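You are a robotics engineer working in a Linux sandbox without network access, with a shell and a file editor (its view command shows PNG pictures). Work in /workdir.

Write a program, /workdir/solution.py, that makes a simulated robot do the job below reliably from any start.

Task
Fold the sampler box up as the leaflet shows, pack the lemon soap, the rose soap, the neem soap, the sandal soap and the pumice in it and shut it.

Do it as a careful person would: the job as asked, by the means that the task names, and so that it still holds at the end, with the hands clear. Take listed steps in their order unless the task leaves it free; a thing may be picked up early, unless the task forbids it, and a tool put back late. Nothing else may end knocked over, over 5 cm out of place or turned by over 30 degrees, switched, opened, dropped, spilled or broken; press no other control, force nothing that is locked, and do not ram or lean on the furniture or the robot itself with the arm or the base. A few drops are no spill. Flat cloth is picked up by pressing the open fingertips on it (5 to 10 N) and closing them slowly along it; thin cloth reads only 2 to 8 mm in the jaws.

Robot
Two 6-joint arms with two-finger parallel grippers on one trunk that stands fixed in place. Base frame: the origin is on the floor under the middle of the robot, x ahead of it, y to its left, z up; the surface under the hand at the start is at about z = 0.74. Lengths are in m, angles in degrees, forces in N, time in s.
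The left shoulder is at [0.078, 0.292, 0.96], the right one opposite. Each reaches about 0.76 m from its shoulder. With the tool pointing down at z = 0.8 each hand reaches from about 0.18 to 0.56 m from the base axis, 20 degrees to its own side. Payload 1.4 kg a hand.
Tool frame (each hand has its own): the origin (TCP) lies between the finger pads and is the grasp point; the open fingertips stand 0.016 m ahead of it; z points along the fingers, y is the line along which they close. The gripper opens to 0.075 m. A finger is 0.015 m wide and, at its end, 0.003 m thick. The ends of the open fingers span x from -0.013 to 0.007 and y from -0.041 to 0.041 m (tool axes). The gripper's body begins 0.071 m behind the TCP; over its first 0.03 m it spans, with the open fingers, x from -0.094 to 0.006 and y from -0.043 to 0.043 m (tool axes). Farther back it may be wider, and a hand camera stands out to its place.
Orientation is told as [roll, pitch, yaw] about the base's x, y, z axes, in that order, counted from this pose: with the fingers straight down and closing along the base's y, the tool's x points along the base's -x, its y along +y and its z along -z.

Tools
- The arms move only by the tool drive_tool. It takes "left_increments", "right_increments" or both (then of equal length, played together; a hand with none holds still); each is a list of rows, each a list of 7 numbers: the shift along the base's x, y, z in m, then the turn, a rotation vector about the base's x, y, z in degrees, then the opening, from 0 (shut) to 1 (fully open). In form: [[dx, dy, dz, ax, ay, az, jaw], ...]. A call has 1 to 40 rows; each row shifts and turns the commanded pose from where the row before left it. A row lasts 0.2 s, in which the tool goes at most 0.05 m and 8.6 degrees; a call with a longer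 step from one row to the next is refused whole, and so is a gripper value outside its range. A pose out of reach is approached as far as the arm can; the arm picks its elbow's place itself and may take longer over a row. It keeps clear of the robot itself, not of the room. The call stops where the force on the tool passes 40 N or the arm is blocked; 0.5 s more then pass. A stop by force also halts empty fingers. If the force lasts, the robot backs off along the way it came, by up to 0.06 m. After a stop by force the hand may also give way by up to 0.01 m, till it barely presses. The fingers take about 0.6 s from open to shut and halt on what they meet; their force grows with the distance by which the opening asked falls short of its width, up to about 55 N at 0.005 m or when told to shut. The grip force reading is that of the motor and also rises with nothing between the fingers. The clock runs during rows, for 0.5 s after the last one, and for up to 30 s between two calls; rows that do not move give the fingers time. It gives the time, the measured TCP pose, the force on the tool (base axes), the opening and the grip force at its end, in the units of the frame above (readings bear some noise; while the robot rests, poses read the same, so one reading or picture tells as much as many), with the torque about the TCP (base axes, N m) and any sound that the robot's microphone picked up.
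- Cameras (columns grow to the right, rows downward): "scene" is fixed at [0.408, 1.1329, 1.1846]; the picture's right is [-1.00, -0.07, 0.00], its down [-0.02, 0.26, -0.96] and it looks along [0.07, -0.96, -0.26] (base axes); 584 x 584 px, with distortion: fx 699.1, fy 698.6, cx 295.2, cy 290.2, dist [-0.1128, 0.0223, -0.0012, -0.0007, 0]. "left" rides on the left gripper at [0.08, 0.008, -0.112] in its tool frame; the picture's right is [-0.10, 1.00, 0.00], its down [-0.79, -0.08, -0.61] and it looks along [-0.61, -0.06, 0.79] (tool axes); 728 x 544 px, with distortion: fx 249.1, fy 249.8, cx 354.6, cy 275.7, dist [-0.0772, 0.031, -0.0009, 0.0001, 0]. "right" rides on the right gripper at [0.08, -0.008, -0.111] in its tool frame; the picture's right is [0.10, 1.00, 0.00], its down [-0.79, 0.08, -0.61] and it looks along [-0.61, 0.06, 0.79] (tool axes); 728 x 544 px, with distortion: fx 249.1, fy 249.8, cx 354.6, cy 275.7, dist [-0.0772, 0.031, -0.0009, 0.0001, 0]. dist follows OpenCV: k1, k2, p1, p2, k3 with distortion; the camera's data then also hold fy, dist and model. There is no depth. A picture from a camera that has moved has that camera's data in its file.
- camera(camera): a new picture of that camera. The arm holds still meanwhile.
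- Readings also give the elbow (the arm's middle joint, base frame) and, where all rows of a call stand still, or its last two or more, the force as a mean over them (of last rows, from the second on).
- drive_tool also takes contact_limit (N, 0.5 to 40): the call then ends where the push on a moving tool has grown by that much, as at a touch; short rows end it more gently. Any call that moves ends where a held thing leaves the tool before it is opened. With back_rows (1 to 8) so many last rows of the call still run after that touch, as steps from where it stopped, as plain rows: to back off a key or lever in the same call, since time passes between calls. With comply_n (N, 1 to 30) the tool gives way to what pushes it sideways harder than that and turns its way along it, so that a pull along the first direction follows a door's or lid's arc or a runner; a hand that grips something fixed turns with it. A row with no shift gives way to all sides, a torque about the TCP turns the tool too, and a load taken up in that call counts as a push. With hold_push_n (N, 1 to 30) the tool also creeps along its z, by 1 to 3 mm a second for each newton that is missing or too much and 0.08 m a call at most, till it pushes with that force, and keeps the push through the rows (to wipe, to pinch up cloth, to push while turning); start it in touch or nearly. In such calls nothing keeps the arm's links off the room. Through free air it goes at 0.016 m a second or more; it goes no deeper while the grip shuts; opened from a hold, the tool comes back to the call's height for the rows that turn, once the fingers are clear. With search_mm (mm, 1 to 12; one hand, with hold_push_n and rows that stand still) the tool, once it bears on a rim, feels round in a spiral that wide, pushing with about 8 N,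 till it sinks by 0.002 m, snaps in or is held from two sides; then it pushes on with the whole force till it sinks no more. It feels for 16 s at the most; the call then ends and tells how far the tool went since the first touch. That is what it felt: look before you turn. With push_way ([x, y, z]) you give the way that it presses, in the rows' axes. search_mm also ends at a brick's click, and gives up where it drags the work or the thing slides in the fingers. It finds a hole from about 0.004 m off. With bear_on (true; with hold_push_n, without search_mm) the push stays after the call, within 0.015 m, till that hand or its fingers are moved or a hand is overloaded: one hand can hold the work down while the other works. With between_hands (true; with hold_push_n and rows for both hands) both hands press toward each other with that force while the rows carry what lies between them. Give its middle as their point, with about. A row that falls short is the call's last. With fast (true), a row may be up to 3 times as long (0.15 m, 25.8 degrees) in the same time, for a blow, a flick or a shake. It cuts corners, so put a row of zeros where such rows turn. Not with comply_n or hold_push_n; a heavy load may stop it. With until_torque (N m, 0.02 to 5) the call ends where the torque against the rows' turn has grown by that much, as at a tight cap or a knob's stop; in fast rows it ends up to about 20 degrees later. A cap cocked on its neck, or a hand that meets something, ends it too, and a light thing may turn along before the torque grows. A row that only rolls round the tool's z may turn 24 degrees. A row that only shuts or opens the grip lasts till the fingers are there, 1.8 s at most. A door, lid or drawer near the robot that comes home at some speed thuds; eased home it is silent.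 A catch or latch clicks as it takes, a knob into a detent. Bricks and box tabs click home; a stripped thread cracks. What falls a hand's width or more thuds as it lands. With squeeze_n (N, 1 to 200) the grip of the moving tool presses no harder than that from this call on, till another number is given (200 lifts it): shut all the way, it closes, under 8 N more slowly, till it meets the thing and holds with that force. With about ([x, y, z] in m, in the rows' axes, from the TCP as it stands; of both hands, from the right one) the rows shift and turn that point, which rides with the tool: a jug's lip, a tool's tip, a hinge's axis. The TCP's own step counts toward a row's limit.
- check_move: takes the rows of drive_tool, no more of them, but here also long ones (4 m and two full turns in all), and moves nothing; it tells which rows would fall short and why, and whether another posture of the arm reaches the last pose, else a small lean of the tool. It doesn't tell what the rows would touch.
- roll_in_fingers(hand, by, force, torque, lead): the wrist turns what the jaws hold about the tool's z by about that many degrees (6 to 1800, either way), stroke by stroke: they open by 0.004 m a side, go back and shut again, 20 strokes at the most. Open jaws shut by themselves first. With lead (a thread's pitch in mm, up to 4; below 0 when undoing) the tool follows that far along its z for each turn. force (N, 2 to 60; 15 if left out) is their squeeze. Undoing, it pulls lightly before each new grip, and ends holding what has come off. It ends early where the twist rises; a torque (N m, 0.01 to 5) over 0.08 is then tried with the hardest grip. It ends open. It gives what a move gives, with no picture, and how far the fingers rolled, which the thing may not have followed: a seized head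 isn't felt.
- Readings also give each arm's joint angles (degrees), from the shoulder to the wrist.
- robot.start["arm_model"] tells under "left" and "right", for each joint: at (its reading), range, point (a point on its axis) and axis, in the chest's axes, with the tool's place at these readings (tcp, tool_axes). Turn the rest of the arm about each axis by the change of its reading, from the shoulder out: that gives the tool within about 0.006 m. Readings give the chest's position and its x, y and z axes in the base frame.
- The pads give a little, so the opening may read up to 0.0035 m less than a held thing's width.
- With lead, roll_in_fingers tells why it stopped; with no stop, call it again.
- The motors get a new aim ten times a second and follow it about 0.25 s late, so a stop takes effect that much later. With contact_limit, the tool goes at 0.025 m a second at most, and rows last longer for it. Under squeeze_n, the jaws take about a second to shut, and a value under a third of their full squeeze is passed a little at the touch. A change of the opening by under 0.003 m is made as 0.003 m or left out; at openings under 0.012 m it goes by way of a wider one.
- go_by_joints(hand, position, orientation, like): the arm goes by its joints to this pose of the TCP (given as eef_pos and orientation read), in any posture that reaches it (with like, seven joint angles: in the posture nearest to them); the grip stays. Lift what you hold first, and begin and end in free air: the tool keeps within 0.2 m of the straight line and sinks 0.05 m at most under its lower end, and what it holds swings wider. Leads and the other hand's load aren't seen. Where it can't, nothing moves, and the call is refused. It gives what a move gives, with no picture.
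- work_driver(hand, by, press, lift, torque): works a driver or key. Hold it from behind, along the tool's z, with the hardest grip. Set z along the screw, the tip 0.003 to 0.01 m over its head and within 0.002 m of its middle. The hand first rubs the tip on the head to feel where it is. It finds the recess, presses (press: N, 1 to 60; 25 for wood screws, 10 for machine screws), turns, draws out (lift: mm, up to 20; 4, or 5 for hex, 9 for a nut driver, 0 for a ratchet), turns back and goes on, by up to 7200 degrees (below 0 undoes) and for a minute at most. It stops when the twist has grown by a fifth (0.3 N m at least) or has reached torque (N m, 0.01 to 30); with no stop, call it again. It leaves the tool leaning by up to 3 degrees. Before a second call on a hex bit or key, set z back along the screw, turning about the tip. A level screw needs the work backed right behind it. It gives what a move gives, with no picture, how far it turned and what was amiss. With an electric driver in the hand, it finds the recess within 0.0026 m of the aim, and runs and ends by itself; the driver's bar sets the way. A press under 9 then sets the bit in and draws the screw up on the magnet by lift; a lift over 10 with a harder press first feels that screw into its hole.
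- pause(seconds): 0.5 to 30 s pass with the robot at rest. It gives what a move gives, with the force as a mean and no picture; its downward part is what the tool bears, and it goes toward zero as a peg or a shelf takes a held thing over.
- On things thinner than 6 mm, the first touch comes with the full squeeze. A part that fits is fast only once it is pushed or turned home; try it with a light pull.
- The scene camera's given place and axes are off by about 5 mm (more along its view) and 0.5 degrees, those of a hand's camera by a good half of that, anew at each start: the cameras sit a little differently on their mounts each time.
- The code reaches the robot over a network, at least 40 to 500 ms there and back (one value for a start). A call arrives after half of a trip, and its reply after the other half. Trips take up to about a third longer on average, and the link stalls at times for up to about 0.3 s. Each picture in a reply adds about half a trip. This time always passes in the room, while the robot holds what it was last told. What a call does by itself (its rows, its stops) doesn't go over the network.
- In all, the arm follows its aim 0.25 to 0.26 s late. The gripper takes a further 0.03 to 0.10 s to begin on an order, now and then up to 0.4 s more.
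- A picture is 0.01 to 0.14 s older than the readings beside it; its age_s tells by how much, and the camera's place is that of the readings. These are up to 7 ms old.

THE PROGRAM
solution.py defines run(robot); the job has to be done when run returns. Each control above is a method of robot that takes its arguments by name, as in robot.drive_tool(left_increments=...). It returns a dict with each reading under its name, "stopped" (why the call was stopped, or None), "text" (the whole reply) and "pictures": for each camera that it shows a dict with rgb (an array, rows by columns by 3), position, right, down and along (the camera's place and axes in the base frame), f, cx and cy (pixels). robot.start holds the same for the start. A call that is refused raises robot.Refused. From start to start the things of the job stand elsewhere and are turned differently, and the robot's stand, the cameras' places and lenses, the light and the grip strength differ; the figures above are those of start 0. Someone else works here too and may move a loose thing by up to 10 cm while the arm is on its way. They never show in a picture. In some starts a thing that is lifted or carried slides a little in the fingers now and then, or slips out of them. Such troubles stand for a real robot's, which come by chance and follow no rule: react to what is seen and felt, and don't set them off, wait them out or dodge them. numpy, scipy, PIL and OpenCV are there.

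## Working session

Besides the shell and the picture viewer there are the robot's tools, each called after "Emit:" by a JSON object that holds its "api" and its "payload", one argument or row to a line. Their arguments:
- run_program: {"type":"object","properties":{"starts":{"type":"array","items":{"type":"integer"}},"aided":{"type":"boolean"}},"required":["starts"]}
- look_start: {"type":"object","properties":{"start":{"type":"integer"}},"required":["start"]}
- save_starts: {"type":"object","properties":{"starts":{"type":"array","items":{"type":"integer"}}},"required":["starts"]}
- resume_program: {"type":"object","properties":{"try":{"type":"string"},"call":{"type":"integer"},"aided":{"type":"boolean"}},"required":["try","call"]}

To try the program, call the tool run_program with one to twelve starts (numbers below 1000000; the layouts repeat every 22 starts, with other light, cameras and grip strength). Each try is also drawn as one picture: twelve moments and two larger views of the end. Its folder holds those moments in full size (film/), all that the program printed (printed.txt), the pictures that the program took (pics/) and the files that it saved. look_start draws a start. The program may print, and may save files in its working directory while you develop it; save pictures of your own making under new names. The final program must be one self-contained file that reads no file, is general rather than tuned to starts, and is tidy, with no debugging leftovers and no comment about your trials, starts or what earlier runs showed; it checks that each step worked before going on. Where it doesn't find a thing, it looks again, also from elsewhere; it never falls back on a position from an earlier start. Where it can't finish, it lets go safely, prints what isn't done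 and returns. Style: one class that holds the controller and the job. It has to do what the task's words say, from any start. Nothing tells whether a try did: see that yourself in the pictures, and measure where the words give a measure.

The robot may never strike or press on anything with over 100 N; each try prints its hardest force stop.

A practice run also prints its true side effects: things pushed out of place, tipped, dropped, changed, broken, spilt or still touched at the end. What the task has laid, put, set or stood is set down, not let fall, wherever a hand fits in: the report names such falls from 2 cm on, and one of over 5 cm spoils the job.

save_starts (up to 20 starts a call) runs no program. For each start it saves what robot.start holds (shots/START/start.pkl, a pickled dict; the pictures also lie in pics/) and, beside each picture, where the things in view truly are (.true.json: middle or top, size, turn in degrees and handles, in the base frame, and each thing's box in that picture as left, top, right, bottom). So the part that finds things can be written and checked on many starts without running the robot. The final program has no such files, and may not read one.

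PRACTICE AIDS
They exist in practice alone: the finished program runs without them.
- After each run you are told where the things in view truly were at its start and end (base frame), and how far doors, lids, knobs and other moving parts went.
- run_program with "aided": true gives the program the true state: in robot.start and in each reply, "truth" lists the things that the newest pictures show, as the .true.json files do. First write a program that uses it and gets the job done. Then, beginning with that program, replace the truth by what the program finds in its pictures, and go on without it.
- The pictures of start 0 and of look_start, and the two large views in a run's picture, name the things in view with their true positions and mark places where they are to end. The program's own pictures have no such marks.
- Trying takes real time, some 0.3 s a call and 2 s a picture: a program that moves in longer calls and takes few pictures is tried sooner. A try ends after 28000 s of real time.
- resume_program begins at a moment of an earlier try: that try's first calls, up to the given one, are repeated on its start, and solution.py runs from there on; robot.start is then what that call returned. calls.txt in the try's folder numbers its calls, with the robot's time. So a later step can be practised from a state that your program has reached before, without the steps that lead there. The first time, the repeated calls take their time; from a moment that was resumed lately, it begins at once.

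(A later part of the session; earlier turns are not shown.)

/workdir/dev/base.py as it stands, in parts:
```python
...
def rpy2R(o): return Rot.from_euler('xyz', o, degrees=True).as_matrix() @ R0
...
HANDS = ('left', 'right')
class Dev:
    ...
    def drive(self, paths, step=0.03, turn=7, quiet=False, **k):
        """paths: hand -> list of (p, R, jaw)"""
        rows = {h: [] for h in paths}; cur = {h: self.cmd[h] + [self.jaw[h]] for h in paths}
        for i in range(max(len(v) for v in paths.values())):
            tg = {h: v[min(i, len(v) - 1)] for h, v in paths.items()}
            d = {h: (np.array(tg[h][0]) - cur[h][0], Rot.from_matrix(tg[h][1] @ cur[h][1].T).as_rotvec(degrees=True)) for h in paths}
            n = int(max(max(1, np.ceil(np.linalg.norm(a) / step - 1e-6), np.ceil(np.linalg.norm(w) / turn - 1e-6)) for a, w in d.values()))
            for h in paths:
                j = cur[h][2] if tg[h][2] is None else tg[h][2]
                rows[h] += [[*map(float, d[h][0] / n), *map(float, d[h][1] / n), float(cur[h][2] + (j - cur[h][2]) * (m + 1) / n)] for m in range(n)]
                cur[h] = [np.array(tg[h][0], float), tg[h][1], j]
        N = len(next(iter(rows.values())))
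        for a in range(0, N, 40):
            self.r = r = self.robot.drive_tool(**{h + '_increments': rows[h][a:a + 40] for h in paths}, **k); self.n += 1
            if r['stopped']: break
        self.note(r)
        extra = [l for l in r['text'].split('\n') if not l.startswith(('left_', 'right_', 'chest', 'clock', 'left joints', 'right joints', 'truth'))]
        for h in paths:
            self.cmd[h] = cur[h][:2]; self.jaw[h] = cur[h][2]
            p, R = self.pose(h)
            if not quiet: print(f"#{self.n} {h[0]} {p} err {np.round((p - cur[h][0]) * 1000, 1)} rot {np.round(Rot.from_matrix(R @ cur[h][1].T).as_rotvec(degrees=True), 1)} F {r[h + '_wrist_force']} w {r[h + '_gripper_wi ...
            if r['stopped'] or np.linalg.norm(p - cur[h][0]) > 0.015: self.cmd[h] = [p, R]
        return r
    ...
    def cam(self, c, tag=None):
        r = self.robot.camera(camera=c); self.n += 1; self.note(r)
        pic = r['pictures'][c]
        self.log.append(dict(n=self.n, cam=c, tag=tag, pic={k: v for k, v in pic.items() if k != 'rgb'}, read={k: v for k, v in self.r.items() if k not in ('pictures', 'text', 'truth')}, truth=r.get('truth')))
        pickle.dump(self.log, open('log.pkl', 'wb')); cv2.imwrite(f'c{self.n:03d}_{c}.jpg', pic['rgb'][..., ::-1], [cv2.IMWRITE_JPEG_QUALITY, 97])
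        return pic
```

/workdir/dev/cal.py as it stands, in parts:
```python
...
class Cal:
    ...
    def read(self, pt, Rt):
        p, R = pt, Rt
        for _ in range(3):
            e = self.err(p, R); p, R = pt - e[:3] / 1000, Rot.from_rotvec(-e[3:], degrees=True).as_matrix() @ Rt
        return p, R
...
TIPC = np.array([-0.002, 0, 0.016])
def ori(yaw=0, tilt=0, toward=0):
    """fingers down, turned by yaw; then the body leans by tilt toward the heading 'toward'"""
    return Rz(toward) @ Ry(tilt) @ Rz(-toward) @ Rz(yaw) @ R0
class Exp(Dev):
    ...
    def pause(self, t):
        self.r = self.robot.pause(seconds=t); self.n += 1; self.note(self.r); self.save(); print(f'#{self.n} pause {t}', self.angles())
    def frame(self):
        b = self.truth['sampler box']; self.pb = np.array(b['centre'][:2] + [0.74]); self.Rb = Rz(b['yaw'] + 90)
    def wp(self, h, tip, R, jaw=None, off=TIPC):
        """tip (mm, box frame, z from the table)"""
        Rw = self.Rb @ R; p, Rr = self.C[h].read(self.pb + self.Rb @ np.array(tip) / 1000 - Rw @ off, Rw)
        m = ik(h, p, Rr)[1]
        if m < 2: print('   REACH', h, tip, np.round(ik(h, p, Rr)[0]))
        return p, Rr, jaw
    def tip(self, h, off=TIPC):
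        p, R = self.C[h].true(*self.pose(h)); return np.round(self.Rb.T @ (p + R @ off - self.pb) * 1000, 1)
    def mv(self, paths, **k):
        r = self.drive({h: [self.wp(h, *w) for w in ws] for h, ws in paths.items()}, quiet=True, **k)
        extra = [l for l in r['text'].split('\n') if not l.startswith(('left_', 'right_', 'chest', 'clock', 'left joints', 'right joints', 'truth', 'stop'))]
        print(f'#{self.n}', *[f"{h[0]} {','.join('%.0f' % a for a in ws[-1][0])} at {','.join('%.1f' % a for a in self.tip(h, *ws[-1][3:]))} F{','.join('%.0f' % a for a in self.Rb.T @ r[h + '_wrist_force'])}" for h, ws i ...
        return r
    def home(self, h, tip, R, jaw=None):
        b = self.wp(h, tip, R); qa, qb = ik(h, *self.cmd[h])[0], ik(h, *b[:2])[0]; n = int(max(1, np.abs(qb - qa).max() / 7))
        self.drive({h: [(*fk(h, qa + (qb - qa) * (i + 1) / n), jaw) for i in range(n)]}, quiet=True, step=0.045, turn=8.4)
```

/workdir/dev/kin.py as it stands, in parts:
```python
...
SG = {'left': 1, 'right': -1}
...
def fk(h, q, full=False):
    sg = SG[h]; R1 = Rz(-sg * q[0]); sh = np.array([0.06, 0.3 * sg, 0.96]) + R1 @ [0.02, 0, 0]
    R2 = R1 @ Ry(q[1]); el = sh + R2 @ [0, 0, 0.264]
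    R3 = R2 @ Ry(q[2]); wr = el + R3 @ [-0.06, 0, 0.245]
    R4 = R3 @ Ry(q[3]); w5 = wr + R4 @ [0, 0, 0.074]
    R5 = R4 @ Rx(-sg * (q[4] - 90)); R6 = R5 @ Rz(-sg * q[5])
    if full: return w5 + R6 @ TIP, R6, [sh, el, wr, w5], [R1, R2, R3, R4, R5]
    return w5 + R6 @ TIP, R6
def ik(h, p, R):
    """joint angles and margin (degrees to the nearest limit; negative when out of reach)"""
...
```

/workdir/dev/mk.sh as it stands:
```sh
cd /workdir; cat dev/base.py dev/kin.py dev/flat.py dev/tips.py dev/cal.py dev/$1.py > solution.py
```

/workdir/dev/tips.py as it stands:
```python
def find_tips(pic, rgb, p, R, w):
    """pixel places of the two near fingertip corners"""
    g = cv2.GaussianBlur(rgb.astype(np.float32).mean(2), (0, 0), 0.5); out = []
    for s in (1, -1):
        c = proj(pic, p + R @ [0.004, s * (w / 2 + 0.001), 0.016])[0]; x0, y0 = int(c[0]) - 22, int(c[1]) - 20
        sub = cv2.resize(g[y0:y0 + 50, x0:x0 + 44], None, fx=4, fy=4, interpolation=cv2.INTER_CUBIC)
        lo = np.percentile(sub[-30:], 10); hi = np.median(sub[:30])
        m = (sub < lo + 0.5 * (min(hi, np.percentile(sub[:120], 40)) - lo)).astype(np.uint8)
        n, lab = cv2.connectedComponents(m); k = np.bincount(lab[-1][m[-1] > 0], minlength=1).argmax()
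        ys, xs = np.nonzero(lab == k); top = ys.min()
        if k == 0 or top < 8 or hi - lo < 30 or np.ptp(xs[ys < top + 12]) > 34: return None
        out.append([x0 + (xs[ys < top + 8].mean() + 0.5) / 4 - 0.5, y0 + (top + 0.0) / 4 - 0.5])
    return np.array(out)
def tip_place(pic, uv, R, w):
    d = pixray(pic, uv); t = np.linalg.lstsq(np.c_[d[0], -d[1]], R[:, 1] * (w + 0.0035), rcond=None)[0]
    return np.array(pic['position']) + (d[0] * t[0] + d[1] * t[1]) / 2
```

Emit:
{"api": "run_program", "payload": {
  "starts": [20],
  "aided": true
}}

```text
start 20: the program ran to its end; ended at 189 s after 39 calls; force stops 0; side effects: sampler is still touched; picture: runs/014_start20/film.png
truly, at the start (base frame, m): sampler box middle [0.349, -0.086, 0.741], turned -91.0 degrees; lemon soap middle [0.315, 0.197, 0.749], turned 10.0 degrees; sampler box inside top [0.35, -0.086, 0.743], turned -91.0 degrees; rose soap middle [0.394, -0.285, 0.749], turned 177.0 degrees; neem soap middle [0.589, 0.128, 0.749], turned 51.0 degrees; sandal soap middle [0.283, -0.295, 0.749], turned -59.0 degrees; pumice middle [0.36, 0.101, 0.749], turned -167.0 degrees; sampler box right side middle [0.347, -0.192, 0.741], turned to -0.0 degrees (shut 90.0, open 0.0); sampler box left front ear middle [0.26, 0.022, 0.741], turned to -0.0 degrees (shut 90.0, open 0.0); sampler box left side middle [0.35, 0.021, 0.741], turned to -0.0 degrees (shut 90.0, open 0.0); sampler box right front ear middle [0.257, -0.19, 0.741], turned to -0.0 degrees (shut 90.0, open 0.0); sampler box right back ear middle [0.436, -0.193, 0.741], turned to 0.0 degrees (shut 90.0, open 0.0); sampler box front wall middle [0.259, -0.084, 0.741], turned to -0.0 degrees (shut 90.0, open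 0.0); sampler box back wall middle [0.438, -0.087, 0.741], turned to -0.0 degrees (shut 90.0, open 0.0); sampler box wall top middle [0.232, -0.084, 0.741], turned to -0.0 degrees (shut 90.0, open 0.0); sampler box inner wall middle [0.204, -0.083, 0.741], turned to 0.0 degrees (shut 90.0, open 0.0)
truly, at the end (base frame, m): sampler box middle [0.348, -0.089, 0.741], turned -92.0 degrees; lemon soap middle [0.315, 0.197, 0.749], turned 10.0 degrees; sampler box inside top [0.35, -0.089, 0.743], turned -92.0 degrees; rose soap middle [0.394, -0.285, 0.749], turned 177.0 degrees; neem soap middle [0.589, 0.128, 0.749], turned 51.0 degrees; sandal soap middle [0.283, -0.295, 0.749], turned -59.0 degrees; pumice middle [0.36, 0.101, 0.749], turned -167.0 degrees; sampler box left side middle [0.351, 0.017, 0.742], turned to 0.0 degrees (shut 90.0, open 0.0); sampler box right side middle [0.345, -0.195, 0.742], turned to 1.0 degrees (shut 90.0, open 0.0); sampler box front wall middle [0.259, -0.086, 0.742], turned to -0.0 degrees (shut 90.0, open 0.0); sampler box left front ear middle [0.261, 0.02, 0.742], turned to -0.0 degrees (shut 90.0, open 0.0); sampler box left back ear middle [0.44, 0.014, 0.742], turned to 0.0 degrees (shut 90.0, open 0.0); sampler box right back ear middle [0.434, -0.198, 0.742], turned to -0.0 degrees (shut 90.0, open 0.0); sampler box back wall middle [0.437, -0.092, 0.741], turned to 0.0 degrees (shut 90.0, open 0.0); sampler box right front ear middle [0.255, -0.192, 0.742], turned to -0.0 degrees (shut 90.0, open 0.0); sampler box wall top middle [0.231, -0.086, 0.742], turned to -0.0 degrees (shut 90.0, open 0.0)
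truly, parts that move: sampler box right side turns from 90 (shut) to 0 (open) degrees: -0 at the start, -0 to 1 on the way, 1 at the end; sampler box left front ear turns from 90 (shut) to 0 (open) degrees: -0 at the start, -0 to -0 on the way, -0 at the end; sampler box left side turns from 90 (shut) to 0 (open) degrees: -0 at the start, -0 to -0 on the way, 0 at the end; sampler box right front ear turns from 90 (shut) to 0 (open) degrees: -0 at the start, -0 to -0 on the way, -0 at the end; sampler box right back ear turns from 90 (shut) to 0 (open) degrees: 0 at the start, 0 to 0 on the way, -0 at the end; sampler box front wall turns from 90 (shut) to 0 (open) degrees: -0 at the start, -0 to -0 on the way, -0 at the end; sampler box back wall turns from 90 (shut) to 0 (open) degrees: -0 at the start, -0 to -0 on the way, 0 at the end; sampler box wall top turns from 90 (shut) to 0 (open) degrees: -0 at the start, -0 to -0 on the way, -0 at the end
```

```bash
cd /workdir; cat $(ls -d runs/* | tail -1)/log.txt
```

```text
#4 l 0,45,2 at 0.8,45.3,2.8 F-0,0,0   B[349, -86, 741] -91 t0 
#5 l 0,55,-16 at -1.6,45.3,-1.2 F-0,5,15   B[349, -86, 741] -91 t0 
#7 r 0,-136,5 at -0.7,-135.0,5.1 F0,-0,1   B[349, -86, 741] -91 t0 
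#8 r 0,-135,-1 at -0.8,-134.7,0.1 F1,-1,3   B[349, -86, 741] -91 t0 
#9 r 0,-112,1 at -0.7,-128.0,1.2 F2,-5,0   B[349, -86, 741] -91 t0 RS=1
#10 r 0,-108,21 at -0.2,-110.3,19.7 F2,-0,-0   B[349, -86, 741] -91 t0 RS=1
#11 r 0,-101,40 at 0.6,-102.2,39.5 F0,1,1   B[349, -86, 741] -91 t0 RS=1
#12 r 0,-78,39 at 0.3,-79.6,39.4 F0,-1,1   B[349, -86, 741] -91 t0 RS=1
#13 r 0,-76,39 at 0.2,-77.0,40.3 F-1,-1,1   B[349, -86, 741] -91 t0 RS=1
#14 r 0,-125,38 at 0.4,-126.8,37.2 F0,0,-1   B[349, -86, 741] -91 t0 RS=1
#15 r 0,-76,39 at -0.2,-76.4,39.4 F-1,-1,-0   B[349, -86, 741] -91 t0 RS=1
#16 r 0,-125,38 at -0.2,-124.7,37.9 F1,1,1   B[349, -86, 741] -91 t0 RS=1
#17 r 0,-76,39 at -0.9,-77.2,40.5 F-1,0,0   B[349, -86, 741] -91 t0 RS=1
#18 r 0,-125,38 at -0.2,-126.1,37.9 F0,-0,1   B[349, -86, 741] -91 t0 RS=1
#19 r 0,-76,39 at -1.2,-77.6,39.7 F-1,-1,-1   B[349, -86, 741] -91 t0 RS=1
#20 pause 5 B[349, -86, 741] -91 t0 RS=1
#21 r 0,-125,38 at 0.2,-125.1,37.6 F-0,0,-2   B[349, -87, 741] -91 t0 RS=1
#22 r 0,-76,39 at -1.3,-77.7,40.4 F-1,-1,0   B[349, -87, 741] -91 t0 RS=1
#23 pause 30 B[348, -87, 741] -91 t0 RS=1
#24 r 0,-125,38 at -0.3,-124.7,37.6 F-0,-0,-0   B[348, -87, 741] -91 t0 RS=1
#25 r 0,-76,39 at -2.4,-78.1,40.5 F0,-0,-0   B[348, -87, 741] -91 t0 RS=1
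#26 pause 30 B[348, -88, 741] -91 t0 RS=1
#27 r 0,-125,38 at -1.1,-127.0,37.9 F1,-1,-0   B[348, -88, 741] -91 t0 RS=1
#28 r 0,-55,29 at -0.8,-56.1,28.7 F0,-0,0   B[348, -88, 741] -91 t0 RS=1
#29 r 0,-125,38 at -1.1,-126.4,37.1 F1,1,-0   B[348, -88, 741] -91 t0 RS=1
#30 r 0,-55,29 at -2.4,-55.2,30.1 F-0,-0,-0   B[348, -88, 741] -91 t0 RS=1
#31 r 0,-125,38 at -1.9,-125.9,38.4 F1,-0,0   B[348, -88, 741] -92 t0 RS=1
#32 r 0,-55,29 at -2.3,-55.5,30.3 F-0,-0,0   B[348, -88, 741] -92 t0 RS=1
#33 pause 5 B[348, -88, 741] -92 t0 RS=1
#34 r 0,-125,38 at -1.6,-126.2,38.4 F1,-0,-1   B[348, -88, 741] -92 t0 RS=1
#35 r 0,-55,29 at -2.3,-56.1,31.1 F-1,-0,0   B[348, -88, 741] -92 t0 RS=1
#36 pause 30 B[348, -89, 741] -92 t0 RS=1
#37 r 0,-125,38 at -1.4,-126.0,37.9 F1,0,0   B[348, -89, 741] -92 t0 RS=1
#38 pause 30 B[348, -89, 741] -92 t0 RS=1
```

```bash
cd /workdir; cat > dev/stiff.py <<'EOF'
for f in ('base','kin'): exec(open(f'/workdir/dev/{f}.py').read())
import sys,glob
def jac(h,q):
    p,R,(sh,el,wr,w5),(R1,R2,R3,R4,R5)=fk(h,q,True); sg=SG[h]; b=np.array([0.06,0.3*sg,0.92])
    ax=[-sg*np.eye(3)[2],R1[:,1],R1[:,1],R1[:,1],-sg*R4[:,0],-sg*R[:,2]]
    return np.array([np.r_[np.cross(a,p-o),a] for a,o in zip(ax,[b,sh,el,wr,w5,w5])]).T
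X=[];Y=[]
for d in sys.argv[1:]:
    st=pickle.load(open(glob.glob(f'/workdir/runs/{d}_*')[0]+'/states.pkl','rb'))
    for n,s in st.items():
        cmd,jaw,truth,r=pickle.loads(s)
        for h in HANDS:
            q=ik(h,np.array(r[h+'_eef_pos']),rpy2R(r[h+'_orientation']))[0]; qc=ik(h,*cmd[h])[0]
            tau=jac(h,q).T@np.r_[r[h+'_wrist_force'],r[h+'_ft_torque']]
            X.append(tau);Y.append(q-qc)
            if n in (4,5,8,9,10,23,38): print(n,h[0],np.round(tau,2),np.round(q-qc,2))
X=np.array(X);Y=np.array(Y)
for j in range(6):
    k=(X[:,j]@Y[:,j])/(X[:,j]@X[:,j]); print(j,'deg/Nm %.3f  K %.1f'%(k,57.3/k),'res %.2f'%np.std(Y[:,j]-k*X[:,j]),'max tau %.1f'%abs(X[:,j]).max())
EOF
python3 dev/stiff.py 014
```

```text
4 l [-0.02 -0.11  0.07  0.08 -0.01 -0.  ] [-0.05 -0.19  0.09 -0.05  0.15  0.11]
4 r [-0.12 -0.35 -0.24  0.06  0.03  0.04] [ 0.1  -0.18 -0.19  0.31 -0.29  0.13]
5 l [-1.54 -5.66 -2.19 -0.17 -1.01  0.24] [0. 0. 0. 0. 0. 0.]
5 r [ 0.14  0.19  0.15  0.   -0.1   0.07] [ 0.1  -0.19 -0.15  0.28 -0.29  0.13]
8 l [-1.55 -5.34 -2.34 -0.32 -0.86  0.23] [-0.01  0.    0.06 -0.13 -0.08  0.03]
8 r [-0.37 -1.06 -0.68  0.02  0.16 -0.03] [ 0.   -0.23  0.1   0.19 -0.18 -0.13]
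9 l [-1.58 -5.27 -1.97 -0.11 -0.89  0.17] [-0.01  0.    0.06 -0.13 -0.08  0.03]
9 r [-1.74 -0.09 -0.21 -0.11  0.98 -0.19] [-0.37 -0.02  0.08  0.97  3.77 -1.33]
10 l [-1.43 -5.37 -2.03 -0.13 -0.99  0.19] [-0.03  0.02  0.1  -0.25 -0.17  0.04]
10 r [-0.18 -0.21 -0.52 -0.32  0.12 -0.04] [-0.14  0.16  0.02  0.03  0.33 -0.56]
23 l [-0.68 -4.63 -1.82 -0.18 -1.01  0.19] [-0.02  0.14  0.06 -0.62 -0.48  0.06]
23 r [ 0.08  0.23  0.13 -0.03  0.03  0.02] [-0.22 -0.15  0.02  0.44 -0.2  -0.38]
38 l [-0.44 -4.64 -2.36 -0.49 -1.    0.25] [ 0.08  0.2   0.05 -1.12 -0.7   0.02]
38 r [-0.08 -0.14 -0.09  0.01 -0.02  0.02] [-0.07 -0.53  0.77 -0.46  0.19  0.11]
0 deg/Nm 0.011  K 5225.2 res 0.12 max tau 1.7
1 deg/Nm -0.017  K -3404.0 res 0.22 max tau 5.7
2 deg/Nm -0.035  K -1634.2 res 0.25 max tau 2.6
3 deg/Nm 1.655  K 34.6 res 0.29 max tau 0.5
4 deg/Nm 0.461  K 124.4 res 0.44 max tau 1.2
5 deg/Nm 0.465  K 123.2 res 0.22 max tau 0.3
```

```bash
cd /workdir; python3 - <<'EOF'
s=open('dev/base.py').read()
s=s.replace("if r['stopped'] or np.linalg.norm(p - cur[h][0]) > 0.015: self.cmd[h] = [p, R]","if (r['stopped'] and (f'({h} hand)' in r['text'] or 'hand)' not in r['text'])) or 'out of reach' in r['text']: self.cmd[h] = [p, R]")
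open('dev/base.py','w').write(s)
EOF
grep -rh -i -m2 "reach" runs/00[4-7]*/log.txt runs/00[4-7]*/printed.txt 2>/dev/null | cut -c1-420 | head -4
cat > dev/e8.py <<'EOF'
def run(robot):
    D = Exp(robot); D.cam('scene'); rng = np.random.default_rng(1)
    D.home('left', [0, 330, 180], ori(0), 0)
    for L, c in [(ori(0), [0, 0]), (ori(50, 25, -60), [20, -20])]:
        D.home('right', c + [40], L, 0); D.mv({'right': [(c + [3], L)]})
        for i in range(12):
            d = rng.uniform([-14, -14, -22], [14, 14, -10]); w = Rot.from_rotvec(rng.normal(size=3) * 0.03).as_matrix()
            D.mv({'right': [(list(np.array(c + [3]) + d), w @ L)]}, step=0.008)
        D.mv({'right': [(c + [3], L), (c + [40], L)]})
EOF
sh dev/mk.sh e8
```

```text
#20 l [0.4221 0.0866 0.9487] err [-27.9  36.6  -1.3] rot [ -0.3  -0.4 -15.3] F [-2.2, 1.3, -0.9] w 0.075  left hand out of reach, approached as far as the arm can: row 13 (row 13: joint 4 at its end (1 is at the shoulder); short by 0.005 m and 1.0 degrees)
#22 l [0.4234 0.0869 0.9481] err [-96.6  36.9  28.1] rot [ -2.9 -20.3 -15.1] F [-0.9, 0.8, -0.8] w 0.075  left hand out of reach, approached as far as the arm can: row 1 (row 1: joint 4 at its end (1 is at the shoulder); short by 0.027 m and 6.0 degrees)
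```

Emit:
{"api": "run_program", "payload": {
  "starts": [20],
  "aided": true
}}

```text
start 20: the program ran to its end; ended at 37 s after 32 calls; force stops 0; side effects: none; picture: runs/015_start20/film.png
truly, at the start (base frame, m): sampler box middle [0.349, -0.086, 0.741], turned -91.0 degrees; lemon soap middle [0.315, 0.197, 0.749], turned 10.0 degrees; sampler box inside top [0.35, -0.086, 0.743], turned -91.0 degrees; rose soap middle [0.394, -0.285, 0.749], turned 177.0 degrees; neem soap middle [0.589, 0.128, 0.749], turned 51.0 degrees; sandal soap middle [0.283, -0.295, 0.749], turned -59.0 degrees; pumice middle [0.36, 0.101, 0.749], turned -167.0 degrees; sampler box right side middle [0.347, -0.192, 0.741], turned to -0.0 degrees (shut 90.0, open 0.0); sampler box left front ear middle [0.26, 0.022, 0.741], turned to -0.0 degrees (shut 90.0, open 0.0); sampler box left side middle [0.35, 0.021, 0.741], turned to -0.0 degrees (shut 90.0, open 0.0); sampler box right front ear middle [0.257, -0.19, 0.741], turned to -0.0 degrees (shut 90.0, open 0.0); sampler box right back ear middle [0.436, -0.193, 0.741], turned to 0.0 degrees (shut 90.0, open 0.0); sampler box front wall middle [0.259, -0.084, 0.741], turned to -0.0 degrees (shut 90.0, open 0.0); sampler box back wall middle [0.438, -0.087, 0.741], turned to -0.0 degrees (shut 90.0, open 0.0); sampler box wall top middle [0.232, -0.084, 0.741], turned to -0.0 degrees (shut 90.0, open 0.0); sampler box inner wall middle [0.204, -0.083, 0.741], turned to 0.0 degrees (shut 90.0, open 0.0)
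truly, at the end (base frame, m): sampler box middle [0.345, -0.082, 0.742], turned -91.0 degrees; lemon soap middle [0.315, 0.197, 0.749], turned 10.0 degrees; sampler box inside top [0.347, -0.083, 0.743], turned -91.0 degrees; rose soap middle [0.394, -0.285, 0.749], turned 177.0 degrees; neem soap middle [0.589, 0.128, 0.749], turned 51.0 degrees; sandal soap middle [0.283, -0.295, 0.749], turned -59.0 degrees; pumice middle [0.36, 0.101, 0.749], turned -167.0 degrees; sampler box back wall middle [0.435, -0.083, 0.742], turned to 0.0 degrees (shut 90.0, open 0.0); sampler box right side middle [0.344, -0.189, 0.742], turned to 0.0 degrees (shut 90.0, open 0.0); sampler box right back ear middle [0.433, -0.189, 0.742], turned to 0.1 degrees (shut 90.0, open 0.0); sampler box front wall middle [0.256, -0.082, 0.742], turned to 0.0 degrees (shut 90.0, open 0.0); sampler box right front ear middle [0.254, -0.188, 0.742], turned to -0.0 degrees (shut 90.0, open 0.0); sampler box left side middle [0.347, 0.024, 0.742], turned to 0.0 degrees (shut 90.0, open 0.0); sampler box wall top middle [0.228, -0.081, 0.742], turned to -0.0 degrees (shut 90.0, open 0.0); sampler box left back ear middle [0.435, 0.022, 0.742], turned to 0.0 degrees (shut 90.0, open 0.0); sampler box lid middle [0.519, -0.084, 0.742], turned to -0.1 degrees (shut 90.0, open 0.0)
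truly, parts that move: sampler box right side turns from 90 (shut) to 0 (open) degrees: -0 at the start, -0 to -0 on the way, 0 at the end; sampler box left front ear turns from 90 (shut) to 0 (open) degrees: -0 at the start, -0 to -0 on the way, 0 at the end; sampler box left side turns from 90 (shut) to 0 (open) degrees: -0 at the start, -0 to -0 on the way, 0 at the end; sampler box right front ear turns from 90 (shut) to 0 (open) degrees: -0 at the start, -0 to -0 on the way, -0 at the end; sampler box right back ear turns from 90 (shut) to 0 (open) degrees: 0 at the start, 0 to 0.1 on the way, 0.1 at the end; sampler box front wall turns from 90 (shut) to 0 (open) degrees: -0 at the start, -0 to -0 on the way, 0 at the end; sampler box back wall turns from 90 (shut) to 0 (open) degrees: -0 at the start, -0 to 0.1 on the way, 0 at the end; sampler box wall top turns from 90 (shut) to 0 (open) degrees: -0 at the start, -0 to -0 on the way, -0 at the end
```

```bash
cd /workdir; cut -c1-90 $(ls -d runs/* | tail -1)/log.txt; sed -i 's/if n in (4,5,8,9,10,23,38):/if h=="right" and n<18:/' dev/stiff.py;  python3 dev/stiff.py 015
```

```text
#4 r 0,0,3 at 1.3,0.2,5.1 F-1,-1,2   B[349, -86, 741] -91 t0 
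#5 r 0,13,-17 at -4.5,0.8,-1.7 F3,-3,29   B[349, -86, 741] -91 t0 
#6 r 9,-3,-12 at 1.2,-0.5,1.3 F2,-0,26   B[349, -86, 741] -91 t0 
#7 r -5,8,-15 at -4.1,0.1,-1.1 F6,-5,31   B[349, -86, 741] -91 t0 
#8 r -8,-7,-10 at -2.4,-1.1,0.5 F4,0,23   B[349, -86, 741] -91 t0 
#9 r 13,6,-13 at 0.6,1.5,1.6 F-0,-2,23   B[349, -85, 741] -91 t0 
#10 r -11,3,-10 at -3.2,0.2,1.0 F6,-2,25   B[349, -85, 741] -91 t0 
#11 r 1,-1,-18 at -3.7,-2.1,-3.3 F1,-2,31   B[349, -85, 741] -91 t0 
#12 r -7,10,-13 at -3.6,1.2,0.6 F5,-5,30   B[349, -85, 741] -91 t0 
#13 r 9,5,-10 at 0.6,0.8,2.3 F-1,-2,17   B[349, -85, 741] -91 t0 
#14 r -12,10,-9 at -3.3,1.1,1.7 F5,-4,24   B[349, -85, 741] -91 t0 
#15 r -14,4,-10 at -3.8,0.1,1.0 F4,-2,25   B[349, -85, 741] -91 t0 
#16 r 4,9,-7 at -0.3,2.0,2.3 F0,-2,16   B[349, -85, 741] -91 t0 
#17 r 0,0,40 at -0.2,0.0,39.0 F1,1,-1   B[348, -86, 741] -91 t0 
#19 r 20,-20,3 at 19.6,-19.7,3.7 F1,1,1   B[348, -86, 742] -91 t0 
#20 r 18,-17,-19 at 14.4,-19.6,-2.1 F6,-8,30   B[348, -85, 741] -91 t0 
#21 r 31,-16,-16 at 18.2,-18.5,0.4 F2,-6,25   B[348, -85, 741] -91 t0 
#22 r 8,-11,-17 at 11.1,-16.0,-1.8 F8,-7,30   B[346, -83, 741] -91 t0 
#23 r 11,-23,-19 at 13.1,-17.8,-1.1 F8,-5,28   B[346, -83, 741] -91 t0 
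#24 r 24,-23,-10 at 16.4,-16.6,1.3 F0,-1,13   B[346, -83, 741] -91 t0 
#25 r 24,-11,-15 at 14.9,-15.1,0.4 F5,-6,26   B[346, -83, 741] -91 t0 
#26 r 13,-27,-18 at 12.4,-17.4,-0.5 F8,-2,28   B[346, -83, 741] -91 t0 
#27 r 10,-23,-14 at 12.1,-16.8,0.0 F7,-4,25   B[346, -83, 741] -91 t0 
#28 r 30,-14,-15 at 16.3,-15.5,1.2 F2,-3,17   B[346, -83, 741] -91 t0 
#29 r 12,-26,-15 at 12.6,-17.0,-0.0 F6,-3,23   B[346, -82, 741] -91 t0 
#30 r 28,-12,-10 at 16.0,-14.9,1.6 F1,-4,14   B[346, -82, 741] -91 t0 
#31 r 20,-32,-13 at 16.2,-17.5,1.5 F4,1,17   B[345, -82, 741] -91 t0 
#32 r 20,-20,40 at 19.3,-19.8,39.1 F1,2,-1   B[345, -82, 742] -91 t0 
1 r [ 0.17 -0.07 -0.13 -0.05 -0.05 -0.03] [0. 0. 0. 0. 0. 0.]
2 r [-0.   -0.06 -0.11 -0.03 -0.02 -0.03] [ 0.02  0.01 -0.01  0.   -0.    0.02]
3 r [ 0.03  0.05  0.37  0.3  -0.   -0.09] [-0.08  0.05 -0.39  0.36 -0.13 -0.19]
4 r [-0.12 -0.27  0.2   0.36  0.02  0.  ] [-0.15 -0.13 -0.33  0.37 -0.14 -0.16]
5 r [ -1.63 -10.29  -4.63   1.63   0.41  -0.15] [-0.31 -1.65 -0.53  4.8   1.51 -0.37]
6 r [-0.42 -9.21 -4.5   1.   -0.47 -0.02] [ 0.07 -1.24 -0.92  3.93 -1.73  0.12]
7 r [ -2.52 -10.78  -5.31   1.2    0.53  -0.32] [-0.6  -1.3  -1.39  4.21  0.65 -1.95]
8 r [-0.75 -8.46 -4.76  0.36 -0.23  0.02] [-0.21 -1.12 -0.99  0.86 -0.77  0.49]
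9 r [-0.6  -7.71 -2.87  1.76 -0.19 -0.15] [-0.19 -1.07 -0.9   5.34 -1.4  -0.73]
10 r [-1.77 -9.13 -5.23  0.31  0.15 -0.14] [-0.28 -1.28 -0.98  1.71  1.63 -0.25]
11 r [ -0.61 -10.45  -4.57   1.59  -0.44  -0.17] [-0.2  -1.36 -1.36  4.38 -1.19 -1.37]
12 r [ -2.3  -10.31  -4.92   1.3    0.54  -0.31] [-0.5  -1.45 -1.05  3.4   1.47 -1.56]
13 r [-0.47 -5.65 -1.9   1.48 -0.05 -0.11] [ 0.06 -1.28 -0.24  3.64 -0.3  -0.58]
14 r [-2.29 -8.6  -4.56  0.58  0.81 -0.28] [-0.45 -1.09 -1.13  2.34  2.82 -1.02]
15 r [-1.3  -8.82 -4.66  0.71  0.39 -0.23] [-0.3  -1.26 -1.17  1.58  2.11 -1.1 ]
16 r [-0.69 -5.31 -1.94  1.21  0.05 -0.13] [-0.28 -0.74 -0.84  3.57  0.28 -0.86]
17 r [ 0.02  0.05 -0.43 -0.42 -0.03  0.04] [-0.05  0.19 -0.04 -0.05 -0.18 -0.16]
0 deg/Nm 0.176  K 326.0 res 0.08 max tau 3.7
1 deg/Nm 0.149  K 384.7 res 0.13 max tau 10.8
2 deg/Nm 0.194  K 295.0 res 0.28 max tau 6.2
3 deg/Nm 2.907  K 19.7 res 0.53 max tau 1.8
4 deg/Nm 3.896  K 14.7 res 0.48 max tau 1.2
5 deg/Nm 5.557  K 10.3 res 0.25 max tau 0.3
```

```bash
cd /workdir
cat >> dev/kin.py <<'EOF'
KQ = np.array([320, 380, 300, 20, 15, 10.])
def jac(h, q, pt=None):
    p, R, (sh, el, wr, w5), (R1, R2, R3, R4, R5) = fk(h, q, True); sg = SG[h]; b = np.array([0.06, 0.3 * sg, 0.92])
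    if pt is not None: p = p + R @ pt
    ax = [-sg * np.eye(3)[2], R1[:, 1], R1[:, 1], R1[:, 1], -sg * R4[:, 0], -sg * R[:, 2]]
    return np.array([np.r_[np.cross(a, p - o), a] for a, o in zip(ax, [b, sh, el, wr, w5, w5])]).T
EOF
python3 - <<'EOF'
s=open('dev/cal.py').read()
s=s.replace("def wp(self, h, tip, R, jaw=None, off=TIPC):","def wp(self, h, tip, R, jaw=None, off=TIPC, f=None):")
s=s.replace("""        m = ik(h, p, Rr)[1]
""","""        q, m = ik(h, p, Rr)
        if f is not None and m > -10:
            p, Rr = fk(h, q + np.degrees(jac(h, q, off)[:3].T @ (self.Rb @ np.array(f, float)) / KQ)); m = ik(h, p, Rr)[1]
""").replace("*ws[-1][3:]))}","*ws[-1][3:4]))}")
open('dev/cal.py','w').write(s)
EOF
cat > dev/e7.py <<'EOF'
def run(robot):
    D = Exp(robot); D.cam('scene')
    L = ori(0, 30, 90); H = lambda fv, fz=-20, z=2: ([0, 45, z], L, 0, TIPC, [0, fv, fz])
    D.home('right', [0, -150, 80], ori(0, 0, -90), 0); D.home('left', [0, 45, 80], L, 0)
    D.mv({'left': [([0, 45, 10], L), ([0, 45, 3], L)]}); D.mv({'left': [H(0)]}, step=0.006); D.cam('scene'); D.frame()
    Rr = ori(0, 5, -90); off = np.array([-0.002, 0.0025, 0.016]); N = 12
    W = lambda p, f=None: (list(p), Rr, 0, off, f)
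    D.mv({'right': [W([0, -136, 40]), W([0, -136, 20]), W([0, -136, 5])]}); D.mv({'right': [W([0, -134, -1])]}, step=0.004)
    D.mv({'right': [W([0, -130.5, 0], [0, 2, 0]), W([0, -130.5, 0], [0, N, 0])], 'left': [H(0), H(-N * 0.8)]}, step=0.004)
    def E(a, n, t=4, r=49):
        c, s = np.cos(np.radians(a)), np.sin(np.radians(a)); return W([0, -81.5 - r * c - 1.5 * s, 1.5 + r * s - 1.5 * c], [0, n * c + t * s, -n * s + t * c])
    D.mv({'right': [E(a, N, min(4, 1 + a / 4)) for a in (4, 8, 14, 20, 25)]}, step=0.003)
    D.mv({'right': [E(a, p) for a, p in [(35, 9), (45, 6), (55, 3)]], 'left': [H(-8), H(-6), H(-5)]}, step=0.004)
    D.mv({'right': [E(65, 1, 4, 47), E(75, 0, 4, 44), E(85, 0, 4, 40)], 'left': [H(-2)]}, step=0.004)
    D.frame(); Rr = ori(0, 20, -90)
    arc = lambda a, t=4: E(a, 0, t, 38)
    for a, t in [(100, 0), (100, 0), (100, 0), (100, 5), (100, 30), (100, 30), (135, 0), (135, 0), (135, 5), (135, 30)]:
        D.mv({'right': [arc(b) for b in np.linspace(85, a, 5)]}, step=0.01)
        if D.truth['right side']['now'] < 30: return
        if t: D.pause(t)
        D.mv({'right': [arc(b, 2) for b in np.linspace(a, 70, 4)] + [W([0, -125, 28])]}, step=0.015)
    D.pause(30); D.cam('right')
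EOF
sh dev/mk.sh e7
```

```text
(no output)
```

Emit:
{"api": "run_program", "payload": {
  "starts": [20],
  "aided": true
}}

```text
start 20: the program ran to its end; ended at 20 s after 13 calls; force stops 0; side effects: sampler is still touched; picture: runs/016_start20/film.png
truly, at the start (base frame, m): sampler box middle [0.349, -0.086, 0.741], turned -91.0 degrees; lemon soap middle [0.315, 0.197, 0.749], turned 10.0 degrees; sampler box inside top [0.35, -0.086, 0.743], turned -91.0 degrees; rose soap middle [0.394, -0.285, 0.749], turned 177.0 degrees; neem soap middle [0.589, 0.128, 0.749], turned 51.0 degrees; sandal soap middle [0.283, -0.295, 0.749], turned -59.0 degrees; pumice middle [0.36, 0.101, 0.749], turned -167.0 degrees; sampler box right side middle [0.347, -0.192, 0.741], turned to -0.0 degrees (shut 90.0, open 0.0); sampler box left front ear middle [0.26, 0.022, 0.741], turned to -0.0 degrees (shut 90.0, open 0.0); sampler box left side middle [0.35, 0.021, 0.741], turned to -0.0 degrees (shut 90.0, open 0.0); sampler box right front ear middle [0.257, -0.19, 0.741], turned to -0.0 degrees (shut 90.0, open 0.0); sampler box right back ear middle [0.436, -0.193, 0.741], turned to 0.0 degrees (shut 90.0, open 0.0); sampler box front wall middle [0.259, -0.084, 0.741], turned to -0.0 degrees (shut 90.0, open 0.0); sampler box back wall middle [0.438, -0.087, 0.741], turned to -0.0 degrees (shut 90.0, open 0.0); sampler box wall top middle [0.232, -0.084, 0.741], turned to -0.0 degrees (shut 90.0, open 0.0); sampler box inner wall middle [0.204, -0.083, 0.741], turned to 0.0 degrees (shut 90.0, open 0.0)
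truly, at the end (base frame, m): sampler box middle [0.349, -0.085, 0.741], turned -91.0 degrees; lemon soap middle [0.315, 0.197, 0.749], turned 10.0 degrees; sampler box inside top [0.35, -0.085, 0.743], turned -91.0 degrees; rose soap middle [0.394, -0.285, 0.749], turned 177.0 degrees; neem soap middle [0.589, 0.128, 0.749], turned 51.0 degrees; sandal soap middle [0.283, -0.295, 0.749], turned -59.0 degrees; pumice middle [0.36, 0.101, 0.749], turned -167.0 degrees; sampler box left side middle [0.35, 0.021, 0.741], turned to 0.0 degrees (shut 90.0, open 0.0); sampler box right side middle [0.347, -0.191, 0.743], turned to 3.6 degrees (shut 90.0, open 0.0); sampler box left front ear middle [0.26, 0.022, 0.742], turned to 0.0 degrees (shut 90.0, open 0.0); sampler box front wall middle [0.259, -0.084, 0.742], turned to 0.0 degrees (shut 90.0, open 0.0); sampler box left back ear middle [0.439, 0.019, 0.741], turned to 0.0 degrees (shut 90.0, open 0.0); sampler box back wall middle [0.438, -0.087, 0.741], turned to 0.0 degrees (shut 90.0, open 0.0); sampler box right back ear middle [0.436, -0.193, 0.743], turned to 0.0 degrees (shut 90.0, open 0.0); sampler box right front ear middle [0.257, -0.19, 0.743], turned to 0.0 degrees (shut 90.0, open 0.0); sampler box wall top middle [0.232, -0.083, 0.742], turned to -0.0 degrees (shut 90.0, open 0.0)
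truly, parts that move: sampler box right side turns from 90 (shut) to 0 (open) degrees: -0 at the start, -0 to 3.6 on the way, 3.6 at the end; sampler box left front ear turns from 90 (shut) to 0 (open) degrees: -0 at the start, -0 to -0 on the way, 0 at the end; sampler box left side turns from 90 (shut) to 0 (open) degrees: -0 at the start, -0 to -0 on the way, 0 at the end; sampler box right front ear turns from 90 (shut) to 0 (open) degrees: -0 at the start, -0 to -0 on the way, 0 at the end; sampler box right back ear turns from 90 (shut) to 0 (open) degrees: 0 at the start, 0 to 0 on the way, 0 at the end; sampler box front wall turns from 90 (shut) to 0 (open) degrees: -0 at the start, -0 to -0 on the way, 0 at the end; sampler box back wall turns from 90 (shut) to 0 (open) degrees: -0 at the start, -0 to -0 on the way, 0 at the end; sampler box wall top turns from 90 (shut) to 0 (open) degrees: -0 at the start, -0 to -0 on the way, -0 at the end
```

```bash
cd /workdir; cat $(ls -d runs/* | tail -1)/log.txt
```

```text
#4 l 0,45,3 at 0.9,45.3,3.5 F-0,0,0   B[349, -86, 741] -91 t0 
#5 l 0,45,2 at -1.5,49.8,-1.7 F0,0,18   B[349, -85, 741] -91 t0 
#7 r 0,-136,5 at -0.4,-135.4,5.2 F0,0,1   B[349, -85, 741] -91 t0 
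#8 r 0,-134,-1 at -0.8,-134.6,0.2 F1,-1,5   B[349, -85, 741] -91 t0 
#9 r 0,-130,0 at -0.8,-127.2,0.8 F-0,-11,-0 l 0,45,2 at -1.8,46.4,-0.8 F1,6,16   B[349, -85, 741] -91 t0 
#10 r 0,-127,21 at 3.2,-98.2,24.8 F1,-1,-1   B[349, -85, 741] -91 t0 RS=4
#11 r 0,-111,41 at 2.4,-96.1,42.2 F1,-1,-0 l 0,45,2 at -2.1,46.9,-1.1 F0,3,17   B[349, -85, 741] -91 t0 RS=4
#12 r 0,-86,41 at 1.4,-73.9,44.0 F0,-0,1 l 0,45,2 at -2.4,47.8,-1.5 F-0,1,15   B[349, -85, 741] -91 t0 RS=4
#13 r 0,-76,39 at 0.7,-67.4,42.9 F-1,-1,0   B[349, -85, 741] -91 t0 RS=4
```

```bash
cd /workdir; python3 - <<'EOF'
s=open('dev/cal.py').read()
s=s.replace("def mv(self, paths, **k):","def mv(self, paths, say=True, **k):").replace("        print(f'#{self.n}', *[f\"{h[0]}","        if say or r['stopped']: print(f'#{self.n}', *[f\"{h[0]}")
open('dev/cal.py','w').write(s)
EOF
cat > dev/e9.py <<'EOF'
def run(robot):
    D = Exp(robot); D.cam('scene')
    L = ori(0, 30, 90); H = lambda fv, fz=-15, z=2: ([0, 45, z], L, 0, TIPC, [0, fv, fz])
    D.home('right', [0, -150, 80], ori(0, 0, -90), 0); D.home('left', [0, 45, 80], L, 0)
    D.mv({'left': [([0, 45, 10], L), ([0, 45, 3], L)]}); D.mv({'left': [H(0)]}, step=0.006); D.cam('scene'); D.frame()
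    for kind, tilt, N in [('out', 0, 8), ('out', 5, 8), ('out', 10, 8), ('out', 16, 8), ('out', 5, 14), ('out', 10, 14), ('out', 10, 5), ('pad', 4, 8), ('pad', 10, 8), ('half', 0, 8), ('half', 8, 8)]:
        Rr = ori(0, tilt, -90); off = np.array([-0.002, 0.0025, 0.016]); j = 0
        if kind == 'pad': off = np.array([-0.002, -0.0375, 0.016]); j = 1
        if kind == 'half': Rr = ori(-90, tilt, -90); off = np.array([0.004, 0, 0.016])
        if kind == 'half': Rr = ori(30, tilt, -90); off = np.array([0.004, 0.0025, 0.016])
        W = lambda p, f=None: (list(p), Rr, j, off, f)
        D.mv({'right': [W([0, -136, 20]), W([0, -136, 5])]}, False); D.mv({'right': [W([0, -134, 0], [0, 0, -2])]}, False, step=0.004)
        D.mv({'right': [W([0, -130.5, 0], [0, 3, -2]), W([0, -130.5, 0], [0, N, -3])], 'left': [H(0), H(-N * 0.8)]}, False, step=0.004)
        out = []
        for z in (0, 1.5, 3, 4.5, 6, 8, 10):
            if z: D.mv({'right': [W([0, -130.5 + z * z / 98, z], [0, N, min(3, z / 3)])]}, False, step=0.002)
            t = D.tip('right', off); F = D.Rb.T @ D.r['right_wrist_force']; e = 49 * np.sin(np.radians(D.truth['right side']['now']))
            out.append(f"v{-t[1]:.0f} z{t[2]:.1f} e{e:.1f} F{-F[1]:.0f},{-F[2]:.0f}")
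            if t[1] > -122: break
        D.mv({'right': [W([0, -138, 12])], 'left': [H(0)]}, False, step=0.01)
        print(kind, tilt, N, ' | '.join(out), 'rest', D.truth['right side']['now'])
        W = lambda p, f=None: (list(p), ori(0, 0, -90), 0, TIPC, f)
        D.mv({'right': [W([0, -138, 25]), W([0, -120, 25]), W([0, -120, 3], [0, 0, -4])]}, False); D.mv({'right': [W([0, -120, 25]), W([0, -138, 25])]}, False); D.frame(); print('   flat', D.truth['right side']['now'])
EOF
sh dev/mk.sh e9
```

```text
(no output)
```

Emit:
{"api": "run_program", "payload": {
  "starts": [20],
  "aided": true
}}

```text
start 20: the program ran to its end; ended at 142 s after 125 calls; force stops 0; side effects: sampler is still touched; picture: runs/017_start20/film.png
truly, at the start (base frame, m): sampler box middle [0.349, -0.086, 0.741], turned -91.0 degrees; lemon soap middle [0.315, 0.197, 0.749], turned 10.0 degrees; sampler box inside top [0.35, -0.086, 0.743], turned -91.0 degrees; rose soap middle [0.394, -0.285, 0.749], turned 177.0 degrees; neem soap middle [0.589, 0.128, 0.749], turned 51.0 degrees; sandal soap middle [0.283, -0.295, 0.749], turned -59.0 degrees; pumice middle [0.36, 0.101, 0.749], turned -167.0 degrees; sampler box right side middle [0.347, -0.192, 0.741], turned to -0.0 degrees (shut 90.0, open 0.0); sampler box left front ear middle [0.26, 0.022, 0.741], turned to -0.0 degrees (shut 90.0, open 0.0); sampler box left side middle [0.35, 0.021, 0.741], turned to -0.0 degrees (shut 90.0, open 0.0); sampler box right front ear middle [0.257, -0.19, 0.741], turned to -0.0 degrees (shut 90.0, open 0.0); sampler box right back ear middle [0.436, -0.193, 0.741], turned to 0.0 degrees (shut 90.0, open 0.0); sampler box front wall middle [0.259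, -0.084, 0.741], turned to -0.0 degrees (shut 90.0, open 0.0); sampler box back wall middle [0.438, -0.087, 0.741], turned to -0.0 degrees (shut 90.0, open 0.0); sampler box wall top middle [0.232, -0.084, 0.741], turned to -0.0 degrees (shut 90.0, open 0.0); sampler box inner wall middle [0.204, -0.083, 0.741], turned to 0.0 degrees (shut 90.0, open 0.0)
truly, at the end (base frame, m): sampler box middle [0.348, -0.082, 0.741], turned -91.0 degrees; lemon soap middle [0.315, 0.197, 0.749], turned 10.0 degrees; sampler box inside top [0.35, -0.082, 0.743], turned -91.0 degrees; rose soap middle [0.394, -0.285, 0.749], turned 177.0 degrees; neem soap middle [0.589, 0.128, 0.749], turned 51.0 degrees; sandal soap middle [0.283, -0.295, 0.749], turned -59.0 degrees; pumice middle [0.36, 0.101, 0.749], turned -167.0 degrees; sampler box right side middle [0.346, -0.188, 0.741], turned to -0.0 degrees (shut 90.0, open 0.0); sampler box left side middle [0.351, 0.024, 0.742], turned to 0.2 degrees (shut 90.0, open 0.0); sampler box right back ear middle [0.435, -0.19, 0.742], turned to 0.0 degrees (shut 90.0, open 0.0); sampler box right front ear middle [0.256, -0.186, 0.742], turned to 0.0 degrees (shut 90.0, open 0.0); sampler box front wall middle [0.259, -0.08, 0.742], turned to 0.0 degrees (shut 90.0, open 0.0); sampler box left front ear middle [0.26, 0.026, 0.742], turned to 0.0 degrees (shut 90.0, open 0.0); sampler box left back ear middle [0.439, 0.022, 0.742], turned to 0.0 degrees (shut 90.0, open 0.0); sampler box back wall middle [0.438, -0.084, 0.742], turned to 0.0 degrees (shut 90.0, open 0.0); sampler box wall top middle [0.231, -0.079, 0.742], turned to -0.0 degrees (shut 90.0, open 0.0)
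truly, parts that move: sampler box right side turns from 90 (shut) to 0 (open) degrees: -0 at the start, -0 to 12.3 on the way, -0 at the end; sampler box left front ear turns from 90 (shut) to 0 (open) degrees: -0 at the start, -0 to -0 on the way, 0 at the end; sampler box left side turns from 90 (shut) to 0 (open) degrees: -0 at the start, -0 to 0.2 on the way, 0.2 at the end; sampler box right front ear turns from 90 (shut) to 0 (open) degrees: -0 at the start, -0 to -0 on the way, 0 at the end; sampler box right back ear turns from 90 (shut) to 0 (open) degrees: 0 at the start, 0 to 0 on the way, 0 at the end; sampler box front wall turns from 90 (shut) to 0 (open) degrees: -0 at the start, -0 to -0 on the way, 0 at the end; sampler box back wall turns from 90 (shut) to 0 (open) degrees: -0 at the start, -0 to -0 on the way, 0 at the end; sampler box wall top turns from 90 (shut) to 0 (open) degrees: -0 at the start, -0 to -0 on the way, -0 at the end
```

```bash
cd /workdir; cat $(ls -d runs/* | tail -1)/log.txt
```

```text
#4 l 0,45,3 at 0.6,45.3,3.5 F-1,-0,0   B[349, -86, 741] -91 t0 
#5 l 0,45,2 at -0.7,49.0,-0.7 F1,0,14   B[349, -85, 741] -91 t0 
out 0 8 v128 z0.2 e-0.0 F8,-3 | v128 z1.9 e1.6 F6,-0 | v128 z3.4 e2.6 F4,0 | v128 z4.8 e4.0 F5,1 | v128 z6.1 e5.3 F5,2 | v128 z8.4 e7.7 F6,1 | v127 z10.5 e9.7 F6,2 rest 0.0
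   flat -0.0
out 5 8 v128 z0.8 e-0.0 F6,-0 | v128 z1.6 e0.4 F6,1 | v128 z3.1 e1.7 F5,1 | v128 z4.4 e3.2 F6,2 | v127 z6.0 e4.6 F7,2 | v127 z8.1 e6.9 F6,2 | v127 z10.0 e8.8 F7,2 rest 0.0
   flat -0.0
out 10 8 v127 z0.9 e0.0 F6,-2 | v128 z1.8 e0.6 F5,2 | v127 z3.2 e2.0 F6,1 | v127 z5.0 e3.6 F6,2 | v127 z6.4 e5.0 F7,2 | v127 z8.6 e7.1 F6,1 | v111 z15.1 e-0.0 F-0,1 rest -0.0
   flat -0.0
out 16 8 v127 z1.2 e-0.0 F6,-2 | v127 z2.1 e0.5 F6,1 | v127 z4.1 e2.5 F6,1 | v127 z5.9 e4.3 F5,0 | v127 z6.3 e4.6 F6,1 | v112 z14.4 e0.3 F-0,0 rest 0.4
   flat -0.0
out 5 14 v126 z1.0 e-0.0 F10,-4 | v126 z2.1 e0.5 F11,1 | v126 z3.4 e2.1 F11,-0 | v126 z4.7 e3.2 F12,-0 | v125 z6.4 e5.0 F11,1 | v125 z9.5 e8.0 F11,1 | v124 z11.8 e10.4 F13,1 rest 0.1
   flat 0.1
out 10 14 v126 z1.3 e-0.0 F11,-4 | v126 z2.1 e0.3 F10,1 | v126 z4.1 e2.6 F10,-0 | v125 z5.5 e3.8 F12,0 | v125 z7.1 e5.5 F10,1 | v125 z9.9 e8.4 F11,1 | v124 z11.9 e9.9 F12,1 rest 0.0
   flat -0.0
out 10 5 v128 z0.6 e-0.0 F6,-3 | v128 z1.5 e0.4 F4,1 | v128 z3.2 e2.1 F5,2 | v128 z4.0 e2.9 F4,2 | v128 z5.7 e4.3 F4,3 | v117 z11.9 e0.4 F-0,1 rest 0.5
   flat 0.2
pad 4 8 v128 z0.3 e0.1 F6,-2 | v128 z1.9 e1.6 F6,1 | v128 z3.5 e3.3 F8,-0 | v128 z4.6 e4.1 F6,3 | v128 z6.4 e5.7 F6,2 | v128 z8.0 e7.6 F6,1 | v128 z10.4 e9.7 F5,2 rest 0.1
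   flat -0.0
pad 10 8 v128 z0.8 e0.0 F7,-1 | v128 z1.5 e0.4 F6,1 | v128 z3.1 e2.1 F5,2 | v128 z4.9 e3.8 F8,2 | v127 z6.5 e5.4 F6,2 | v127 z8.5 e7.3 F8,2 | v127 z9.7 e8.9 F7,2 rest 0.1
   flat -0.0
half 0 8 v122 z2.0 e-0.0 F4,-5 | v112 z2.6 e-0.0 F0,-1 rest -0.0
   flat -0.0
half 8 8 v117 z2.4 e-0.0 F2,-3 rest -0.0
   flat -0.0
```

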